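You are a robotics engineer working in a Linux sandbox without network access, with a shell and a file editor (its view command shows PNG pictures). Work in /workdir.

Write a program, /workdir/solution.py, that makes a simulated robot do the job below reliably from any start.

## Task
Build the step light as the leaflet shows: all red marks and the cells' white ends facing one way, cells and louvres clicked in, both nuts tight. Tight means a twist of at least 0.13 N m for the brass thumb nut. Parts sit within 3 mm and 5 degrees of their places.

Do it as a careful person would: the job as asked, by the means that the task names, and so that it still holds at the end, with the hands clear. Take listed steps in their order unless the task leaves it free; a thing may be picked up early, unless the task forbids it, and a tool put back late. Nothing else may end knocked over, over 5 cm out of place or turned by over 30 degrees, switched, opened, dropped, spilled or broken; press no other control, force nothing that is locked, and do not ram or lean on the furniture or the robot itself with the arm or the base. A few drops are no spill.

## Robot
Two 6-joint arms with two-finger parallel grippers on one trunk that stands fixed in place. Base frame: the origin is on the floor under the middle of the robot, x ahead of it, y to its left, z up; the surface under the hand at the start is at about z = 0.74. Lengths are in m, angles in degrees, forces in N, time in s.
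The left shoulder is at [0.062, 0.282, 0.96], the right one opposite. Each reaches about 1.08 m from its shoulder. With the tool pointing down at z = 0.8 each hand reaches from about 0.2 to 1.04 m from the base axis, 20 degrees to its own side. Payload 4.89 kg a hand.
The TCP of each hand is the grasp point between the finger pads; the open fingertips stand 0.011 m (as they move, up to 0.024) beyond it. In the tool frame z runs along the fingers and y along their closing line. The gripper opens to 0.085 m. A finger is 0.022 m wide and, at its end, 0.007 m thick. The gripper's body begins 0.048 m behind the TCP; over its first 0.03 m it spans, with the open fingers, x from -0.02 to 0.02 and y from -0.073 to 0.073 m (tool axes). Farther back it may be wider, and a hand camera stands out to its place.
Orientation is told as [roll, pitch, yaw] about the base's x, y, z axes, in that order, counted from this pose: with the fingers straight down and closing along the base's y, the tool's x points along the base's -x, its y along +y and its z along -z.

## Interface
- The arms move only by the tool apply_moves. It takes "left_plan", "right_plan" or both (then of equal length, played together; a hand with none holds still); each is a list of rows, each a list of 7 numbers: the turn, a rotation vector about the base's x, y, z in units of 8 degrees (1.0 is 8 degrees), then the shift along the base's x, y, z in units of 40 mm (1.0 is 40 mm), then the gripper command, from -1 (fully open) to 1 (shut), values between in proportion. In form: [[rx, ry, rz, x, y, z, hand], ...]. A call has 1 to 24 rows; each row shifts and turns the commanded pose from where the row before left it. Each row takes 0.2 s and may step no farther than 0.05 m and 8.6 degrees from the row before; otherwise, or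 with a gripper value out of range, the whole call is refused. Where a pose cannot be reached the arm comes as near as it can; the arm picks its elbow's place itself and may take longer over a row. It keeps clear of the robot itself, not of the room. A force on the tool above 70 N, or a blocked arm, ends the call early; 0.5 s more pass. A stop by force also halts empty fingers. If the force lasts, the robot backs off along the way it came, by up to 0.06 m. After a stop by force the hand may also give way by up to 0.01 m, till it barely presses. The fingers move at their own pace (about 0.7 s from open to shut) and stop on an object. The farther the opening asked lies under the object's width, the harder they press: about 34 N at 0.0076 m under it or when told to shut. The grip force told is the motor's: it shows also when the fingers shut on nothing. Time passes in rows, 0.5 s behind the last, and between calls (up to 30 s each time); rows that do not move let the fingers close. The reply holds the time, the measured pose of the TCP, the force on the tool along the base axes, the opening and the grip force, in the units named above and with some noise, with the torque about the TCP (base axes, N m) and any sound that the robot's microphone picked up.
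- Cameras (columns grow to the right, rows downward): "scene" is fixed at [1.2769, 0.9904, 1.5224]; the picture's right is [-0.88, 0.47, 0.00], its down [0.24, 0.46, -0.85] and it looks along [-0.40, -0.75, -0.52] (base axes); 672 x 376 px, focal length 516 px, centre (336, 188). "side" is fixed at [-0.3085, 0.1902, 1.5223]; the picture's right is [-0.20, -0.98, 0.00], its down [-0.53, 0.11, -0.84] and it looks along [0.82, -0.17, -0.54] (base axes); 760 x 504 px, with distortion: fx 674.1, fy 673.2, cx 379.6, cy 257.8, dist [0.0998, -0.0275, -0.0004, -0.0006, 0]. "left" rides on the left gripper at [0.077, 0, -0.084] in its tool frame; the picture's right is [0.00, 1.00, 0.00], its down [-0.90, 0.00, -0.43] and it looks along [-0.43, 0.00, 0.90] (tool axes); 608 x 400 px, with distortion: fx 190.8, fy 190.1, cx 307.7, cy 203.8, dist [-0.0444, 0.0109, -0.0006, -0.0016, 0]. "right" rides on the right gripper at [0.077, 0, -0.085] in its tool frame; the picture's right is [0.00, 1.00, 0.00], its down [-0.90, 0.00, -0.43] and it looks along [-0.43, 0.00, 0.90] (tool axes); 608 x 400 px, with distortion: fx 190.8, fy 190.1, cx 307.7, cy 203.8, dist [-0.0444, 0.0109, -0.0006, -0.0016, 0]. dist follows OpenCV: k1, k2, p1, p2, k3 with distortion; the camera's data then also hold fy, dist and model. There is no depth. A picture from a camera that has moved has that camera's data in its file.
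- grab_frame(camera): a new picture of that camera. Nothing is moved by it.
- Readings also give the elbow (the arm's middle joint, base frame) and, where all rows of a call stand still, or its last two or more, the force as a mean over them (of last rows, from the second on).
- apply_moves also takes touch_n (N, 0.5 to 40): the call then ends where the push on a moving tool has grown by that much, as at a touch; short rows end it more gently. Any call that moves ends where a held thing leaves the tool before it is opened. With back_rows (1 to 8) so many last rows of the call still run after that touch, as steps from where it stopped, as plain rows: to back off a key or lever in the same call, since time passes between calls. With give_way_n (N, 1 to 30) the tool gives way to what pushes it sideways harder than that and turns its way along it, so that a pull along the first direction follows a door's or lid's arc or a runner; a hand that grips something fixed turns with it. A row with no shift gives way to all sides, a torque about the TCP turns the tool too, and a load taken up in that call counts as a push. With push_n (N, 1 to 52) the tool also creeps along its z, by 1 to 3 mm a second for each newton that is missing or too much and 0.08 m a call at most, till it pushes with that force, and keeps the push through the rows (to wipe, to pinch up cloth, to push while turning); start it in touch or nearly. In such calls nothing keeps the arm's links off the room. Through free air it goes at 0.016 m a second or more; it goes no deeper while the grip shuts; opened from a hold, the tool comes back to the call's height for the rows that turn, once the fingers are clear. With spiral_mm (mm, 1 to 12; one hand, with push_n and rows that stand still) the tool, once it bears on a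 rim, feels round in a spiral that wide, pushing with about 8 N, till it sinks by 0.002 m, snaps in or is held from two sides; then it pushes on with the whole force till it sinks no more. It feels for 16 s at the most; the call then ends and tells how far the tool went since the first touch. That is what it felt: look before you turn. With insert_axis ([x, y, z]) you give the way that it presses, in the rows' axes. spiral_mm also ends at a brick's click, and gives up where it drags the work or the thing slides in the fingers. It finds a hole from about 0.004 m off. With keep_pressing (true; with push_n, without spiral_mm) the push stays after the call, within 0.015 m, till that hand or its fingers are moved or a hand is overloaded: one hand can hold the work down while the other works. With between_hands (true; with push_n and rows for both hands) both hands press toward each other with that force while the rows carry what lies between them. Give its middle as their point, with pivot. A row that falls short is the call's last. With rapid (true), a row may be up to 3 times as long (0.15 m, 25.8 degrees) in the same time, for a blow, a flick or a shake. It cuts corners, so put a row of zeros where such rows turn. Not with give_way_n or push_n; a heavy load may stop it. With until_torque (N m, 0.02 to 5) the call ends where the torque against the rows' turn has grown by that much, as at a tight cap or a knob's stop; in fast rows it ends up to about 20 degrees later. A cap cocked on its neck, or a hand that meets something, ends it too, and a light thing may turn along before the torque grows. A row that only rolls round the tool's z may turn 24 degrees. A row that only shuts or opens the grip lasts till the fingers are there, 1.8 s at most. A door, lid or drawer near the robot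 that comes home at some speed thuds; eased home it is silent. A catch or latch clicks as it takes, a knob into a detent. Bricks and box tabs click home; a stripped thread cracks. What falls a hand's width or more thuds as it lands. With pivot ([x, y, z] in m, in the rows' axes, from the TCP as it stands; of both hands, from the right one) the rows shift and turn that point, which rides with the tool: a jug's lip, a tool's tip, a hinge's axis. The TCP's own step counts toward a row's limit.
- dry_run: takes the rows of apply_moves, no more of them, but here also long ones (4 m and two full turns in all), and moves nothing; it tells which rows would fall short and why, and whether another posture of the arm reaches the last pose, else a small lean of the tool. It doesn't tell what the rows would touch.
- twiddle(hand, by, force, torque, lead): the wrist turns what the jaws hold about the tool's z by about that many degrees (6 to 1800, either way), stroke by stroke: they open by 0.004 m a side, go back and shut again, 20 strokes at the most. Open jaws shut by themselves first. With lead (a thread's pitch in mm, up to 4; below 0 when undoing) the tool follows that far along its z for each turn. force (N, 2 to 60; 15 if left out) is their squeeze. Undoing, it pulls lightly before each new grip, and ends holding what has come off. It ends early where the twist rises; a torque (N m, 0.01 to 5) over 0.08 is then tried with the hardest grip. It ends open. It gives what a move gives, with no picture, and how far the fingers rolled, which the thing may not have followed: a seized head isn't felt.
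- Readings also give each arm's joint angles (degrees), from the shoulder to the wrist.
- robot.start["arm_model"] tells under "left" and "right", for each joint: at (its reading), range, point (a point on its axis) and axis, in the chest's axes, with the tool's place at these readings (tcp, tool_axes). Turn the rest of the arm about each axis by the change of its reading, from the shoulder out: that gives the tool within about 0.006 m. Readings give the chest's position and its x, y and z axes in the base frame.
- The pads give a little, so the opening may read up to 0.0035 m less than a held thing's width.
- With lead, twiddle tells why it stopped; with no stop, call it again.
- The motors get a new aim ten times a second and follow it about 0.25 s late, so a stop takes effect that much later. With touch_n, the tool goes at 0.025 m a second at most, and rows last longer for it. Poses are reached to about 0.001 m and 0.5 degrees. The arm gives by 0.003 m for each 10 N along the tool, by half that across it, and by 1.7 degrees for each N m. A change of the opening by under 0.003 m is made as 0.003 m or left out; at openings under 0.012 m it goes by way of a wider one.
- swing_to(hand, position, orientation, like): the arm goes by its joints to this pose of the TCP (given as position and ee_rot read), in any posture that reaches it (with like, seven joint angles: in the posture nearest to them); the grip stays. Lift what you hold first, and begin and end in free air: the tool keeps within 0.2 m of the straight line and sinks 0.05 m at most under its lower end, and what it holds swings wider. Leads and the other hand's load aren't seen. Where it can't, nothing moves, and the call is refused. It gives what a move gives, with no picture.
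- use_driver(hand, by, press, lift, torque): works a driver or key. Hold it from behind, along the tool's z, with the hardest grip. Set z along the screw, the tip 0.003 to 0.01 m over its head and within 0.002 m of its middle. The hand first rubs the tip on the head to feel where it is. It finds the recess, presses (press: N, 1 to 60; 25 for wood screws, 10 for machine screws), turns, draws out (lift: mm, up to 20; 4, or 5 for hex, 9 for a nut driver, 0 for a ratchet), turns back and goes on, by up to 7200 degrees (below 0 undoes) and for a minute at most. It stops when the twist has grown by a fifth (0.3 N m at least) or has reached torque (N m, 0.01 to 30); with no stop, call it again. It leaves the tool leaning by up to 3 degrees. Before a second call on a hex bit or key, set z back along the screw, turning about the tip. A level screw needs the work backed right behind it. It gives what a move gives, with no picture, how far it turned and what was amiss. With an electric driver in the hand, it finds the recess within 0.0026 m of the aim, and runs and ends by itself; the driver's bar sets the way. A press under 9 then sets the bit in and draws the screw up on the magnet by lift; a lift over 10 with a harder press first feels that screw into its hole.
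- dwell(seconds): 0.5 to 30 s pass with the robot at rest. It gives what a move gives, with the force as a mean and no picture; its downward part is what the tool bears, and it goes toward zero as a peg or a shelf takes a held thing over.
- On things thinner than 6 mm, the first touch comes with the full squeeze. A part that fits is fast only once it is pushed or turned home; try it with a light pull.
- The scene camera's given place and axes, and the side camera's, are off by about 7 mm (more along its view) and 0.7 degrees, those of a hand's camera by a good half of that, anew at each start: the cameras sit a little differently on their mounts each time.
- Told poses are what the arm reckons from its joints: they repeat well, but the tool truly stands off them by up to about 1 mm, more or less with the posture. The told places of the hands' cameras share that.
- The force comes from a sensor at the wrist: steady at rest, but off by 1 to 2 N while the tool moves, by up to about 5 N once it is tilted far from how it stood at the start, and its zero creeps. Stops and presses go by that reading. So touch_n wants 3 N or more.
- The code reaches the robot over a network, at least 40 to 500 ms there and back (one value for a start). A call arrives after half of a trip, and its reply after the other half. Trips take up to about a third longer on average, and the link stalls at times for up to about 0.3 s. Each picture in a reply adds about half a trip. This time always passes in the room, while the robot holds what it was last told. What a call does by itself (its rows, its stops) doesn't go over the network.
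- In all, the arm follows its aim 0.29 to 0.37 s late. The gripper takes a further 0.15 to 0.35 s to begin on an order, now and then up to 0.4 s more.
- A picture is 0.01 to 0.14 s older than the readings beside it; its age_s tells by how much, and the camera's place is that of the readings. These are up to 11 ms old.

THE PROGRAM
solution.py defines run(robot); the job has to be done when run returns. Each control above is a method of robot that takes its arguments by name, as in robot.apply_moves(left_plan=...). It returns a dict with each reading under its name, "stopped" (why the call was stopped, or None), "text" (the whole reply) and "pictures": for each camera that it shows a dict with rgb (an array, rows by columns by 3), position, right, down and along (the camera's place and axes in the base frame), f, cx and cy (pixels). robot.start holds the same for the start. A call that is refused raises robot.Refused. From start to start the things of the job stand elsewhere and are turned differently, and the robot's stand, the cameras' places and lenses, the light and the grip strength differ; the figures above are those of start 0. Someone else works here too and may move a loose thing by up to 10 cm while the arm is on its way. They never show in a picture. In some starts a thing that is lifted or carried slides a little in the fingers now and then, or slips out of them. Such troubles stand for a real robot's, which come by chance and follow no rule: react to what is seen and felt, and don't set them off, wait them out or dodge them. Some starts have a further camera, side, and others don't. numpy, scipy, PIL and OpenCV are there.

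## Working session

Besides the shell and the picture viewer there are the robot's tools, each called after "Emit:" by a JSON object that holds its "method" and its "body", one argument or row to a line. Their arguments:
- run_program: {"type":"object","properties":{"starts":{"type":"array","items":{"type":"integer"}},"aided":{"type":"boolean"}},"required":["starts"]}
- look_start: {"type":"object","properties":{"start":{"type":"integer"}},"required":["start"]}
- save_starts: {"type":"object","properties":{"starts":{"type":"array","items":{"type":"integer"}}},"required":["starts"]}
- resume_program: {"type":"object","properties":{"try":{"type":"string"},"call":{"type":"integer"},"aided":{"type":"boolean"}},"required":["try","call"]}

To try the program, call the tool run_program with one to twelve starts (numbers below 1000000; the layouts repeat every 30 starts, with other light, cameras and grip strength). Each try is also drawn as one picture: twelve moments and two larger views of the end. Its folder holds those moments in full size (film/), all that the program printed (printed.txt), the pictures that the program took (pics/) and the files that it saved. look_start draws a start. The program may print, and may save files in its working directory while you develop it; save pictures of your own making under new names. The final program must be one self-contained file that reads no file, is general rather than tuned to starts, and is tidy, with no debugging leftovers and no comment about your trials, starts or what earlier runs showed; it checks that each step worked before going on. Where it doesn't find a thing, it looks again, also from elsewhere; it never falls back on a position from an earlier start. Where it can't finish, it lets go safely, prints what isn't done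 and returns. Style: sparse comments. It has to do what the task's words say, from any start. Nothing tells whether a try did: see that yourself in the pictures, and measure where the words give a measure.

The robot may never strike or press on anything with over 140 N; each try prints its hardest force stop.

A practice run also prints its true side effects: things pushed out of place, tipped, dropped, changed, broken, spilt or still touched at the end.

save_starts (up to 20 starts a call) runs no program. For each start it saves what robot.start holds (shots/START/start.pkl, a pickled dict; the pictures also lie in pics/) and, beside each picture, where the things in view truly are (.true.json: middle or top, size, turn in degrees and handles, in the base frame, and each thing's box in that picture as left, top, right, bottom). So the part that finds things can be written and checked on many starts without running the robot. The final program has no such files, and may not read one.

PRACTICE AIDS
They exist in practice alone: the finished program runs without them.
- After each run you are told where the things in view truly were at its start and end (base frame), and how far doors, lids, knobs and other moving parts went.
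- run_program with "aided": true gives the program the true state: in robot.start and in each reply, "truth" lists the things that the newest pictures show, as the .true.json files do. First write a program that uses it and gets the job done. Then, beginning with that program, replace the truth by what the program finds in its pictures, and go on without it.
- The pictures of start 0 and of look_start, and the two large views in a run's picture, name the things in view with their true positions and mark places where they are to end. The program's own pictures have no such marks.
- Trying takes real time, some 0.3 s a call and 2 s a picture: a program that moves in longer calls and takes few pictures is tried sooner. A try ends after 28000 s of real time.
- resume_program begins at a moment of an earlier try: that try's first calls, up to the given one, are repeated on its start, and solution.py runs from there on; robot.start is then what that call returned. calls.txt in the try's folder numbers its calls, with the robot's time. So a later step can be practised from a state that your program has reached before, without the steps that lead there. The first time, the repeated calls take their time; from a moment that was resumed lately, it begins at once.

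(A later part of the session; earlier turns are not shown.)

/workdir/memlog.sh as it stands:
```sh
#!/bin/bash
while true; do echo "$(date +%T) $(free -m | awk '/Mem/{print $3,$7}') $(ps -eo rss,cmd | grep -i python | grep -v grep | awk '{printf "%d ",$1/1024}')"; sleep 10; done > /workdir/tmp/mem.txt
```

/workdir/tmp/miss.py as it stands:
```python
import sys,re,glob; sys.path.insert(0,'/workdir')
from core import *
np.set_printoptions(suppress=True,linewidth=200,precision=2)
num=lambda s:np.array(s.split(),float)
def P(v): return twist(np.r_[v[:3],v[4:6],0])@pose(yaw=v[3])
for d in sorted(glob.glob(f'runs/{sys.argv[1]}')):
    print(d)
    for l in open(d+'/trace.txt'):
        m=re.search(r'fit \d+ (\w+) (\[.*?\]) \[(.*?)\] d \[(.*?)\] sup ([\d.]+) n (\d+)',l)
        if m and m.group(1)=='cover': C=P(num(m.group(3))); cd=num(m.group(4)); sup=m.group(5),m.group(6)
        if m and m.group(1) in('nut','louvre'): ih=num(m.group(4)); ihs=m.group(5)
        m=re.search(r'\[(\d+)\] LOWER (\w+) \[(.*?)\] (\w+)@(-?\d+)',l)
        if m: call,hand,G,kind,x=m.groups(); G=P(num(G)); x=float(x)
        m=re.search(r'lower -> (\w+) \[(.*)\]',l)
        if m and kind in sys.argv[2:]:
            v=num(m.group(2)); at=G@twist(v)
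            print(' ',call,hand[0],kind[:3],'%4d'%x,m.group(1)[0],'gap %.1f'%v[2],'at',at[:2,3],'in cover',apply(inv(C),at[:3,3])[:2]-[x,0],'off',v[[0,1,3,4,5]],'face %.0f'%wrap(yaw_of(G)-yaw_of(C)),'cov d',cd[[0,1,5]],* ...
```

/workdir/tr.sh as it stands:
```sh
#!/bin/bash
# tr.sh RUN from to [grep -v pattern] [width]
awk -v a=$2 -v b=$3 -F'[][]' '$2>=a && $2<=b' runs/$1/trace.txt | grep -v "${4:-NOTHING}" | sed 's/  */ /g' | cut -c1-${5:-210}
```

Emit:
{"method": "run_program", "body": {
  "starts": [86,90,93,84],
  "aided": true
}}

```text
start 86: the program ran to its end; ended at 802 s after 222 calls; force stops 0; side effects: none; picture: runs/023_start86/film.png
truly, at the start (base frame, m): step light housing middle [0.746, 0.161, 0.769], turned -156.0 degrees; green lamp board middle [0.952, 0.301, 0.751], turned -144.0 degrees; white reflector middle [0.994, 0.243, 0.755], turned -144.0 degrees; blue lens middle [1.036, 0.185, 0.753], turned -144.0 degrees; step light cover middle [0.881, -0.119, 0.757], turned -137.0 degrees; green cell middle [0.622, 0.046, 0.753], turned -139.0 degrees; green cell middle [0.649, 0.014, 0.753], turned -139.0 degrees; green cell middle [0.677, -0.018, 0.753], turned -139.0 degrees; brass thumb nut middle [0.77, -0.311, 0.746], turned -130.0 degrees; brass thumb nut middle [0.61, -0.062, 0.746], turned 153.0 degrees; black louvre middle [0.798, 0.031, 0.745], turned 164.0 degrees; black louvre middle [0.774, -0.101, 0.745], turned -105.0 degrees; black louvre middle [0.593, -0.199, 0.745], turned 101.0 degrees; black louvre middle [0.652, -0.28, 0.745], turned 40.0 degrees; cell rest middle [0.648, 0.015, 0.746], turned -139.0 degrees
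truly, at the end (base frame, m): step light housing middle [0.739, 0.161, 0.769], turned -155.0 degrees; green lamp board middle [0.952, 0.301, 0.751], turned -144.0 degrees; white reflector middle [0.994, 0.243, 0.755], turned -144.0 degrees; blue lens middle [1.036, 0.185, 0.753], turned -144.0 degrees; step light cover middle [0.739, 0.161, 0.775], turned -155.0 degrees; green cell middle [0.622, 0.046, 0.753], turned -139.0 degrees; green cell middle [0.649, 0.014, 0.753], turned -139.0 degrees; green cell middle [0.677, -0.018, 0.753], turned -139.0 degrees; brass thumb nut middle [0.648, 0.118, 0.794], turned -121.0 degrees; brass thumb nut middle [0.83, 0.204, 0.794], turned -180.0 degrees; black louvre middle [0.788, 0.184, 0.793], turned -156.0 degrees; black louvre middle [0.723, 0.153, 0.793], turned -155.0 degrees; black louvre middle [0.755, 0.169, 0.793], turned -155.0 degrees; black louvre middle [0.69, 0.138, 0.793], turned -155.0 degrees
The step light is built.

start 90: the program ran to its end; ended at 852 s after 262 calls; force stops 0; side effects: none; picture: runs/023_start90/film.png
truly, at the start (base frame, m): step light housing middle [0.642, 0.077, 0.769], turned 141.0 degrees; green lamp board middle [0.837, 0.296, 0.751], turned -116.0 degrees; white reflector middle [0.902, 0.265, 0.755], turned -116.0 degrees; blue lens middle [0.967, 0.233, 0.753], turned -116.0 degrees; step light cover middle [0.804, -0.02, 0.757], turned -140.0 degrees; green cell middle [0.599, -0.059, 0.753], turned -137.0 degrees; green cell middle [0.628, -0.09, 0.753], turned -137.0 degrees; green cell middle [0.657, -0.12, 0.753], turned -137.0 degrees; brass thumb nut middle [0.531, -0.217, 0.746], turned -178.0 degrees; brass thumb nut middle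 [0.603, 0.007, 0.746], turned 33.0 degrees; black louvre middle [0.951, -0.018, 0.745], turned 91.0 degrees; black louvre middle [0.85, -0.128, 0.745], turned 179.0 degrees; black louvre middle [0.715, -0.319, 0.745], turned 95.0 degrees; black louvre middle [0.462, -0.062, 0.745], turned 107.0 degrees; cell rest middle [0.627, -0.089, 0.746], turned -137.0 degrees
truly, at the end (base frame, m): step light housing middle [0.643, 0.073, 0.769], turned 141.0 degrees; green lamp board middle [0.837, 0.296, 0.751], turned -116.0 degrees; white reflector middle [0.902, 0.265, 0.755], turned -116.0 degrees; blue lens middle [0.967, 0.233, 0.753], turned -116.0 degrees; step light cover middle [0.643, 0.073, 0.775], turned 141.0 degrees; green cell middle [0.599, -0.059, 0.753], turned -137.0 degrees; green cell middle [0.628, -0.09, 0.753], turned -137.0 degrees; green cell middle [0.657, -0.12, 0.753], turned -137.0 degrees; brass thumb nut middle [0.564, 0.137, 0.794], turned 137.0 degrees; brass thumb nut middle [0.721, 0.01, 0.794], turned -50.0 degrees; black louvre middle [0.601, 0.106, 0.793], turned 142.0 degrees; black louvre middle [0.685, 0.039, 0.793], turned 142.0 degrees; black louvre middle [0.657, 0.061, 0.793], turned 141.0 degrees; black louvre middle [0.629, 0.084, 0.793], turned 142.0 degrees
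The step light is built.

start 93: the program ran to its end; ended at 876 s after 234 calls; force stops 0; side effects: none; picture: runs/023_start93/film.png
truly, at the start (base frame, m): step light housing middle [0.686, 0.151, 0.769], turned -43.0 degrees; green lamp board middle [0.906, 0.312, 0.751], turned -130.0 degrees; white reflector middle [0.962, 0.266, 0.755], turned -130.0 degrees; blue lens middle [1.017, 0.22, 0.753], turned -130.0 degrees; step light cover middle [0.807, -0.005, 0.757], turned -123.0 degrees; green cell middle [0.594, 0.053, 0.753], turned -111.0 degrees; green cell middle [0.633, 0.038, 0.753], turned -111.0 degrees; green cell middle [0.672, 0.023, 0.753], turned -111.0 degrees; brass thumb nut middle [0.512, 0.089, 0.746], turned 84.0 degrees; brass thumb nut middle [0.584, -0.122, 0.746], turned -89.0 degrees; black louvre middle [0.853, 0.158, 0.745], turned -134.0 degrees; black louvre middle [0.554, -0.224, 0.745], turned 177.0 degrees; black louvre middle [0.913, -0.055, 0.745], turned 8.0 degrees; black louvre middle [0.715, -0.268, 0.745], turned -53.0 degrees; cell rest middle [0.632, 0.038, 0.746], turned -111.0 degrees; parts rest middle [0.962, 0.266, 0.745], turned -130.0 degrees
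truly, at the end (base frame, m): step light housing middle [0.684, 0.15, 0.769], turned -43.0 degrees; green lamp board middle [0.906, 0.312, 0.751], turned -130.0 degrees; white reflector middle [0.962, 0.266, 0.755], turned -130.0 degrees; blue lens middle [1.017, 0.22, 0.753], turned -130.0 degrees; step light cover middle [0.684, 0.151, 0.775], turned -43.0 degrees; green cell middle [0.594, 0.053, 0.753], turned -111.0 degrees; green cell middle [0.633, 0.038, 0.753], turned -111.0 degrees; green cell middle [0.672, 0.023, 0.753], turned -111.0 degrees; brass thumb nut middle [0.61, 0.219, 0.794], turned -7.0 degrees; brass thumb nut middle [0.758, 0.081, 0.794], turned -178.0 degrees; black louvre middle [0.697, 0.139, 0.793], turned -43.0 degrees; black louvre middle [0.644, 0.188, 0.793], turned -42.0 degrees; black louvre middle [0.723, 0.114, 0.793], turned -43.0 degrees; black louvre middle [0.671, 0.163, 0.793], turned -43.0 degrees
The step light is built.

start 84: the program ran to its end; ended at 819 s after 249 calls; force stops 0; side effects: none; picture: runs/023_start84/film.png
truly, at the start (base frame, m): step light housing middle [0.534, 0.121, 0.769], turned 39.0 degrees; green lamp board middle [0.863, 0.32, 0.751], turned -110.0 degrees; white reflector middle [0.93, 0.295, 0.755], turned -110.0 degrees; blue lens middle [0.998, 0.27, 0.753], turned -110.0 degrees; step light cover middle [0.828, -0.001, 0.757], turned -144.0 degrees; green cell middle [0.624, -0.091, 0.753], turned -152.0 degrees; green cell middle [0.644, -0.128, 0.753], turned -152.0 degrees; green cell middle [0.664, -0.166, 0.753], turned -152.0 degrees; brass thumb nut middle [0.876, -0.1, 0.746], turned 122.0 degrees; brass thumb nut middle [0.487, -0.048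, 0.746], turned 102.0 degrees; black louvre middle [0.678, -0.273, 0.745], turned -175.0 degrees; black louvre middle [1.005, 0.047, 0.745], turned -76.0 degrees; black louvre middle [0.789, -0.186, 0.745], turned -91.0 degrees; black louvre middle [0.698, 0.076, 0.745], turned -51.0 degrees; cell rest middle [0.644, -0.128, 0.746], turned -152.0 degrees; step light leaflet middle [0.984, -0.281, 0.873], turned -137.0 degrees
truly, at the end (base frame, m): step light housing middle [0.525, 0.116, 0.769], turned 37.0 degrees; green lamp board middle [0.863, 0.32, 0.751], turned -110.0 degrees; white reflector middle [0.93, 0.295, 0.755], turned -110.0 degrees; blue lens middle [0.998, 0.27, 0.753], turned -110.0 degrees; step light cover middle [0.525, 0.115, 0.775], turned 37.0 degrees; green cell middle [0.624, -0.091, 0.753], turned -152.0 degrees; green cell middle [0.644, -0.128, 0.753], turned -152.0 degrees; green cell middle [0.664, -0.166, 0.753], turned -152.0 degrees; brass thumb nut middle [0.606, 0.177, 0.794], turned 141.0 degrees; brass thumb nut middle [0.444, 0.055, 0.794], turned 153.0 degrees; black louvre middle [0.539, 0.126, 0.793], turned 37.0 degrees; black louvre middle [0.568, 0.148, 0.793], turned 37.0 degrees; black louvre middle [0.511, 0.104, 0.793], turned 37.0 degrees; black louvre middle [0.482, 0.083, 0.793], turned 37.0 degrees
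The step light is built.
```

```bash
cd /workdir && python3 stats.py 023; grep -h MAXRSS runs/023*/trace.txt; sort -k2 -n tmp/mem.txt | tail -2; grep -h -A3 spiral_mm runs/023*/trace.txt | grep "spiral_mm\|lower ->" | sed 's/  */ /g; s/{.push_n.*2.5}//; s/M \[[^]]*\]//' | cut -c1-330 | head -70
```

```text
023_start84 t=819.3 The step light is built. | cov loux2 relay lou relay lou nutx2
023_start86 t=801.5 The step light is built. | cov loux4 nutx2
023_start90 t=851.9 The step light is built. | <50:cover has slipped out of fingers> cov loux3 relay lou nut nut!12x2 nut
023_start93 t=875.9 The step light is built. | cov loux3 relay lou nutx2
[249] MAXRSS 272 cpu 15
[222] MAXRSS 271 cpu 14
[262] MAXRSS 271 cpu 19
[234] MAXRSS 271 cpu 15
[103] apply r 2  t=205.4 [519.4 108.9 811.4] [-0.2, -0.3, 39.6] F [0.42, -0.07, 7.83]  w 54.0 22.3 the right tool went since the first touch: [-0.0003, -0.0023, -0.004]
[181] apply l 2  t=368.5 [572.9 152. 811. ] [0.1, -0.4, 36.9] F [-1.16, 0.42, 8.11]  w 54.0 20.7 the left tool went since the first touch: [-0.0019, -0.0019, -0.0034]
[206] apply l 2  t=424.9 [446.5 56.8 817.7] [0.1, 0.2, 37.5] F [-0.57, -0.26, 7.73]  w 21.2 19.6 the left tool went since the first touch: [-0.0015, 0.0003, -0.0068]
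[207] lower -> True [-1.35 1.04 2.81 0.1 0.3 -0.48]
[238] apply r 2  t=640.4 [605.4 180.9 815.9] [-0.1, 0.3, 37.4] F [0.41, -0.68, 7.67]  w 22.0 21.2 the right tool went since the first touch: [-0.0013, 0.0035, -0.0079]
[239] lower -> True [ 1.56 3.03 1.71 -0.1 -0.2 -0.06]
[81] apply l 2  t=189.9 [791.3 185.2 810.7] [0.0, 0.0, 25.2] F [0.89, -0.99, 8.68]  w 53.9 30.8 the left tool went since the first touch: [-0.0035, 0.0032, -0.004]
[131] apply l 2  t=296.4 [724.5 154.9 811.6] [-0.1, -0.1, 25.1] F [1.38, -1.4, 8.6]  w 53.9 30.9 the left tool went since the first touch: [-0.0011, 0.0001, -0.0034] | stopped in row 2 (left hand): it sank and bears again, or is held from two sides; the commanded pose is now the measured one
[179] apply l 2  t=403.3 [832.7 204.7 820.7] [-0.2, -1.1, 25.1] F [0.85, -0.41, 8.78]  w 22.0 37.0 the left tool went since the first touch: [-0.001, -0.0013, 0.0] | stopped in row 2 (left hand): it sank and bears again, or is held from two sides; the commanded pose is now the measured one
[180] lower -> True [-1.48 -0.74 5.72 -0.2 -0.71 -0.02]
[211] apply r 2  t=621.0 [646.4 117. 819.3] [0.0, 0.3, 25.2] F [0.8, 0.99, 7.62]  w 21.3 36.5 the right tool went since the first touch: [-0.0029, -0.0014, -0.0044] | stopped in row 2 (right hand): it sank and bears again, or is held from two sides; the commanded pose is now the measured one
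[212] lower -> True [-2.96 -0.43 5.26 0.2 0.19 0.11]
[96] apply r 2  t=206.8 [685.8 42.5 811.3] [-0.5, 0.8, -38.4] F [-0.52, -0.14, 7.8]  w 54.0 32.6 the right tool went since the first touch: [0.0026, -0.0014, -0.0039]
[118] apply r 2  t=248.2 [653.9 62.2 811.4] [1.1, -0.6, -39.0] F [-1.69, 0.08, 7.59]  w 54.0 26.4 the right tool went since the first touch: [-0.0042, -0.0025, 0.0006] | stopped in row 2 (right hand): it sank and bears again, or is held from two sides; the commanded pose is now the measured one
[144] apply r 2  t=305.8 [628.4 85. 810.7] [0.6, 0.6, -38.5] F [0.17, -0.31, 8.01]  w 54.0 32.6 the right tool went since the first touch: [0.0027, -0.0019, -0.004]
[179] apply r 2  t=379.2 [599.4 108.6 811.1] [0.4, 0.3, 141.3] F [-1.06, 0.22, 8.06]  w 54.0 27.3 the right tool went since the first touch: [-0.0001, 0.002, -0.0038] | stopped in row 2 (right hand): it sank and bears again, or is held from two sides; the commanded pose is now the measured one
[205] apply r 2  t=437.9 [718.9 8.8 817.4] [0.2, -0.3, -40.5] F [-0.3, -0.28, 7.3]  w 21.7 26.8 the right tool went since the first touch: [-0.0039, -0.0006, -0.0072] | stopped in row 2 (right hand): it sank and bears again, or is held from two sides; the commanded pose is now the measured one
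[206] lower -> True [-2.02 -2.29 2.81 0.2 -0.31 -1.49]
[80] apply r 2  t=189.3 [643.8 188.9 810.4] [0.3, -0.1, 137.8] F [0.78, 0.34, 8.18]  w 54.0 31.2 the right tool went since the first touch: [-0.0029, -0.0001, -0.004]
[106] apply r 2  t=257.2 [672.2 162.9 810.8] [-0.1, -0.1, -43.4] F [-1.37, -0.53, 8.35]  w 54.0 28.8 the right tool went since the first touch: [0.0028, -0.0025, -0.0044]
[133] apply l 2  t=321.6 [696.9 140. 811. ] [-0.4, 0.0, -43.4] F [-0.95, 0.03, 7.57]  w 54.0 29.2 the left tool went since the first touch: [-0.0021, 0.003, -0.0033] | stopped in row 2 (left hand): it sank and bears again, or is held from two sides; the commanded pose is now the measured one
[171] apply r 2  t=414.0 [723.9 114.5 810.7] [-0.2, 0.3, -44.2] F [-0.81, -0.13, 7.84]  w 54.0 35.9 the right tool went since the first touch: [0.0, -0.0013, -0.004]
[196] apply r 2  t=479.0 [607.3 215.3 818.2] [0.3, -0.4, -42.3] F [-1.51, 0.32, 7.38]  w 21.2 34.0 the right tool went since the first touch: [-0.0009, -0.0058, -0.0058]
[197] lower -> True [ 3.06 -5.16 3.69 0.2 -0.29 0.73]sort: cannot read: tmp/mem.txt: No such file or directory
```

```bash
cd /workdir && (nohup ./memlog.sh >/dev/null 2>&1 &) ; sleep 2; cat tmp/mem.txt; python3 tmp/miss.py '023_start90' nut; python3 tmp/miss.py '022_start*' nut louvre | grep -v "^runs" | awk '{for(i=1;i<=NF;i++) if($i=="ih") s=i; t=""; for(i=s+1;i<=NF;i++) t=t" "$i; gsub(/[][]/,"",t); split(t,a," "); m=sqrt(a[1]^2+a[2]^2); if (m>0.45 || a[4]<0.85) print $1,$2,$3,$5,$7,"ih",m,"sup",a[4]}'
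```

```text
23:25:49 362 3622 19 
runs/023_start90
  198 r nut -101 T gap 2.8 at [719.    8.8] in cover [0.53 1.03] off [-2.02 -2.29  0.2  -0.31 -1.49] face -180 cov d [-1.01  1.4   0.01] 0.82 177 ih [0.66 0.35 0.  ] 0.95
  226 r nut  101 F gap 12.0 at [561.3 136.3] in cover [1.72 0.81] off [ 0.13  0.15 -0.1   0.19 -0.23] face -180 cov d [-0.4  -0.06  0.34] 0.82 195 ih [-0.48  0.21  0.  ] 0.97
  237 r nut  101 F gap 11.9 at [564.6 133.9] in cover [-2.42  0.63] off [ 0.09  0.2  -0.3  -0.21  0.19] face -180 cov d [ 0.07 -0.14  0.08] 0.79 186 ih [1.2 0.2 0. ] 0.57
  248 r nut  101 T gap 7.7 at [563.6 137. ] in cover [ 0.55 -1.1 ] off [-1.37  0.13  0.1   0.1   0.12] face -180 cov d [-0.26 -0.02 -0.03] 0.79 185 ih [ 0.63 -0.27  0.  ] 0.51
361 l lou T -0.2 ih 0.461411 sup 1.00
243 r lou F 3.1 ih 0.37054 sup 0.75
252 r lou T -0.1 ih 0.37 sup 0.83
314 l lou T -0.3 ih 0.797621 sup 0.98
239 l lou T -0.6 ih 0.468188 sup 1.00
402 l nut T 7.5 ih 0.841487 sup 0.93
248 l lou T -0.3 ih 0.458039 sup 1.00
233 l lou T -0.4 ih 0.474236 sup 1.00
259 l lou T -0.3 ih 0.475079 sup 0.99
313 l lou T -0.3 ih 0.657647 sup 0.93
421 l nut T 5.7 ih 0.516236 sup 0.85
212 l lou F 3.3 ih 0.577754 sup 0.93
244 l lou T -0.3 ih 0.451774 sup 0.94
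208 l lou F 6.5 ih 1.54506 sup 0.85
218 l lou F 2.9 ih 0.0728011 sup 0.74
238 l lou F 6.8 ih 0.14 sup 0.75
246 l lou F 6.8 ih 0.0538516 sup 0.78
385 r lou F 5.3 ih 1.49 sup 0.65
430 r lou T -0.6 ih 0.468402 sup 0.92
327 l lou F 3.6 ih 0.60208 sup 1.00
208 r lou T 0.1 ih 0.698928 sup 0.96
233 r lou T -0.4 ih 0.642806 sup 0.92
258 r lou F 3.9 ih 0.725328 sup 0.95
329 r nut T 5.4 ih 0.555428 sup 0.74
353 r nut T 5.2 ih 0.711688 sup 0.95
300 r lou T -0.5 ih 0.501199 sup 1.00
```

```bash
cd /workdir && ./tr.sh 023_start90 214 252 "frame" 150
```

```text
[214] apply r 5 t=613.2 [721.6 8.8 835.5] [0.0, 0.1, -64.0] F [-0.52, 0.28, 0.5] M [-0.08, -0.02, 0.0] w 32.5 0.0 
[214] tighten -> True
[215] shows brass 1.00
[215] seated True
[215] FILL nut@101
[215] PICK nut[ 530.66 -216.82 740. 0. 0. 0. ] right cost 0.2 hold [ 0. 0. 26.45 180. 0. 0. ]
[216] apply r 12 t=616.6 [ 530.4 -217. 841. ] [0.3, -0.1, -0.1] F [-0.7, 0.65, -0.28] M [-0.13, -0.1, -0.01] w 37.6 0.1 
[217] fit 91 nut [55] [ 531.48 -216.86 740. -180. 0. -0. ] d [ 0.43 -0.71 -0. -0. 0. 0. ] sup 0.86 n 74 err [0.13 0.11 4. ]
[218] apply r 3 t=618.2 [ 532.1 -216.9 834.6] [-0.4, 0.0, -0.1] F [-0.87, 0.28, 0.26] M [-0.05, -0.13, 0.0] w 37.6 0.1 
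[219] apply r 12 {'touch_n': 6} t=621.4 [ 531. -217.2 783.6] [-0.1, 0.3, -0.1] F [-1.6, 0.7, 0.5] M [-0.1, -0.21, 0.01] w 37.6 0.1 
[220] fit 92 nut [56] [ 531.27 -217.23 740. -180. -0. -0. ] d [ 0.21 0.37 -0. 0. 0. 0. ] sup 0.98 n 74 err [0.1 0.07 4. ]
[220] fit 93 nut [55, 56] [ 531.31 -217.19 740. -179.99 -0. -0. ] d [-0.03 -0.04 -0. 0. 0. 0.01] sup 0.94 n 148 err [0.08 0.06 4. ]
[221] apply r 7 {'touch_n': 6} t=623.8 [ 531.1 -217. 767.1] [0.3, -0.1, -0.1] F [-0.7, -0.1, 0.6] M [-0.01, -0.07, 0.0] w 37.6 0.1 
[222] apply r 2 t=625.5 [ 531.1 -217. 767. ] [0.3, -0.1, 0.4] F [-0.61, -0.03, 0.74] M [-0.05, -0.07, 0.0] w 22.0 27.4 
[223] apply r 15 t=629.3 [603.9 26. 839.7] [0.3, -0.5, -38.9] F [-0.53, 0.19, -0.27] M [0.01, -0.12, -0.01] w 21.7 26.6 
[225] apply r 7 t=631.7 [678.9 118.8 838.6] [0.1, 0.1, -38.9] F [-0.68, 0.27, -0.14] M [0.02, -0.11, 0.0] w 21.7 27.0 
[226] fit 94 nut [57] [604.54 25.4 812.7 141.08 -0.09 -0.55] d [-0.45 0.19 -0.01 -0. -0. 0. ] sup 0.94 n 41 err [0.11 0.12 0.4 ]
[226] fit 95 nut [58] [679.28 118.27 811.59 141.08 0.14 0.04] d [-0.48 0.21 -0.01 -0. -0. 0. ] sup 0.97 n 41 err [0.11 0.12 0.4 ]
[226] fit 96 cover [57, 58] [641.96 72.7 758. 141.29 0.01 0. ] d [-0.4 -0.06 -0. -0. 0. 0.34] sup 0.82 n 195 err [0.04 0.1 0.07]
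[226] doubt 0.16
[226] LOWER right [561.12 136.25 815.02 -38.67 -0.06 -0.07] nut@101
[227] apply r 7 t=634.1 [561.8 136.8 839.1] [-0.3, 0.1, -38.9] F [-0.39, -0.03, 0.24] M [-0.01, 0.01, 0.0] w 21.7 26.3 
[228] apply r 7 t=636.3 [560.6 136. 839.3] [0.2, 0.0, -38.9] F [-1.24, 0.31, -0.45] M [-0.04, -0.12, 0.01] w 21.3 26.9 
[229] apply r 7 t=638.4 [561.1 136.3 839.4] [0.6, 0.0, -38.9] F [-0.47, 0.07, 0.37] M [0.01, -0.03, -0.02] w 21.3 26.7 
[230] apply r 7 t=640.5 [561.1 136.4 839. ] [-0.2, 0.1, -38.9] F [-0.73, 0.01, 0.59] M [-0.01, -0.1, 0.0] w 21.3 26.8 
[230] trimmed [ 0.15 -0.02 -23.98 0.2 -0.19 0.23]
[231] apply r 4 {'touch_n': 8} t=642.0 [561.2 136.4 827.8] [-0.1, 0.1, -38.9] F [-0.1, 0.8, 0.7] M [-0.12, 0.02, 0.0] w 21.3 27.1 
[232] apply r 11 {'touch_n': 8} t=643.9 [561.3 136.3 827. ] [-0.1, 0.1, -38.9] F [-0.8, 0.0, 1.5] M [-0.03, -0.08, 0.01] w 21.3 26.2 stopped in row 6 
[232] lower -> False [ 0.13 0.15 11.98 -0.1 0.19 -0.23]
[233] apply r 2 t=645.1 [561.3 136.3 827. ] [-0.1, 0.1, -38.9] F [-0.34, 0.06, 0.97] M [0.06, -0.06, 0.0] w 21.3 26.8 
[234] apply r 8 t=647.4 [604.6 25.1 839.2] [-0.1, -0.4, -38.4] F [-0.75, 0.06, 0.24] M [-0.05, -0.06, -0.02] w 21.3 26.4 
[236] apply r 7 t=649.8 [678.6 118.7 839. ] [0.2, 0.1, -39.0] F [-0.23, 0.28, 0.05] M [-0.04, -0.04, -0.02] w 21.3 26.4 
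[237] fit 97 nut [59] [603.25 25.93 812.18 141.55 -0.29 -0.18] d [ 2.41 -0.07 -0. 0. -0. 0. ] sup 0.60 n 41 err [0.13 0.14 0.4 ]
[237] fit 98 nut [60] [677.93 118.8 811.99 141.02 0.21 0.01] d [ 1.2 0.2 -0.01 -0. 0. 0. ] sup 0.57 n 40 err [0.14 0.13 0.4 ]
[237] fit 99 cover [59, 60] [642. 72.85 757.99 141.37 0. 0. ] d [ 0.07 -0.14 -0. -0. 0. 0.08] sup 0.79 n 186 err [0.04 0.1 0.07]
[237] doubt 0.16
[237] LOWER right [564.42 133.79 815.02 -38.59 -0.06 -0.08] nut@101
[238] apply r 7 t=652.3 [565.2 133.6 839.3] [-0.3, -0.3, -38.4] F [-0.41, 0.15, -1.13] M [-0.02, -0.05, 0.0] w 21.3 26.4 
[239] apply r 7 t=654.5 [563.8 134.5 839.5] [0.2, -0.4, -38.4] F [-0.55, 0.54, -0.35] M [-0.1, -0.14, 0.0] w 21.3 26.6 
[240] apply r 7 t=656.6 [564.8 133. 839.4] [0.3, 0.2, -38.4] F [-0.72, 0.52, 0.46] M [-0.03, -0.06, -0.02] w 21.3 27.1 
[241] apply r 7 t=658.8 [564.5 134. 839.2] [-0.3, -0.3, -38.4] F [-0.55, 0.09, -0.28] M [0.02, -0.03, 0.0] w 21.3 26.6 
[241] trimmed [ -0.06 -0.09 -24.18 0.3 0.21 -0.19]
[242] apply r 4 {'touch_n': 8} t=660.3 [564.4 133.9 827.8] [-0.3, -0.3, -38.4] F [-0.9, -0.4, 0.4] M [0.06, -0.1, -0.01] w 21.3 26.6 
[243] apply r 11 {'touch_n': 8} t=662.1 [564.6 133.9 826.9] [-0.3, -0.3, -38.4] F [-0.2, 0.0, 1.9] M [-0.05, -0.01, -0.02] w 21.3 27.2 stopped in row 
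[243] lower -> False [ 0.09 0.2 11.88 -0.3 -0.21 0.19]
[244] apply r 2 t=663.2 [564.6 133.9 827. ] [-0.3, -0.3, -38.4] F [-0.2, -0.06, 1.05] M [0.01, -0.01, -0.02] w 21.3 26.6 
[245] apply r 8 t=665.6 [679.4 119. 839.2] [0.1, -0.3, -38.4] F [-0.53, 0.84, -0.28] M [-0.16, -0.07, -0.01] w 21.3 26.6 
[247] apply r 7 t=667.9 [604.1 25.6 839.1] [-0.1, 0.3, -38.9] F [-0.9, 0.23, -0.19] M [-0.03, -0.06, -0.01] w 21.3 27.1 
[248] fit 100 nut [61] [679.22 118.7 812.18 141.58 -0.09 -0.25] d [-0.45 -0.03 -0. 0. 0. 0. ] sup 0.50 n 40 err [0.16 0.13 0.4 ]
[248] fit 101 nut [62] [602.97 26.25 812.09 141.08 0.09 0.3 ] d [ 0.63 -0.27 -0.01 0. -0. 0. ] sup 0.51 n 41 err [0.16 0.13 0.4 ]
[248] fit 102 cover [61, 62] [642.21 72.71 757.99 141.34 0. 0. ] d [-0.26 -0.02 -0. -0. 0. -0.03] sup 0.79 n 185 err [0.05 0.1 0.07]
[248] doubt 0.16
[248] LOWER right [564.6 136.04 815.02 -38.63 -0.06 -0.08] nut@101
[249] apply r 7 t=670.4 [564.7 135.9 839.2] [0.1, 0.0, -38.4] F [0.28, 0.07, -0.01] M [0.05, 0.04, -0.01] w 21.3 26.3 
[249] trimmed [ -0.17 0. -24.18 -0.1 -0.1 -0.22]
[250] apply r 4 {'touch_n': 8} t=671.9 [565.1 135.8 827.9] [0.2, 0.0, -38.4] F [-0.4, 0.4, 0.1] M [-0.06, -0.04, 0.0] w 21.3 26.0 
[251] apply r 11 {'touch_n': 8} t=673.8 [563.6 137. 822.7] [0.1, 0.0, -38.4] F [-0.8, 0.5, 1.3] M [-0.06, -0.06, -0.01] w 21.3 26.3 stopped in row 7 (
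[252] apply r 2 t=675.0 [563.6 137. 822.7] [0.1, 0.0, -38.5] F [-0.66, 0.34, 0.79] M [-0.01, -0.09, -0.02] w 21.3 26.5 
[252] lower -> True [-1.37 0.13 7.68 0.1 0.1 0.12]
[252] TIGHTEN right [564.6 136.04 815.02 -38.63 -0.06 -0.08]
```

```bash
cd /workdir && wc -l src/*.py && cat build.py && cat ed.py
```

```text
  120 src/10_base.py
  207 src/20_arm.py
  130 src/30_shot.py
  244 src/40_parts.py
  231 src/50_see.py
  186 src/60_table.py
   99 src/70_plan.py
  535 src/80_job.py
 1752 total
import glob,sys
s=''.join(open(f).read() for f in sorted(glob.glob('src/*.py')))
open('core.py','w').write(s)
for n in sys.argv[1:]: s+='\n\n'+open(n+'.py').read()
open('solution.py','w').write(s)
def sub(f,a,b,n=1):
    f=f if '/' in f or f.endswith('.py') else __import__('glob').glob(f'/workdir/src/{f}*')[0]
    s=open(f).read(); assert s.count(a)>=1,(f,a); assert n!=1 or s.count(a)==1,(f,a,s.count(a)); open(f,'w').write(s.replace(a,b))
def between(f,a,b,new):
    """replace from marker a up to (not including) marker b"""
    f=f if '/' in f or f.endswith('.py') else __import__('glob').glob(f'/workdir/src/{f}*')[0]
    s=open(f).read(); i=s.index(a); j=s.index(b,i+1) if b else len(s); open(f,'w').write(s[:i]+new+s[j:])
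```

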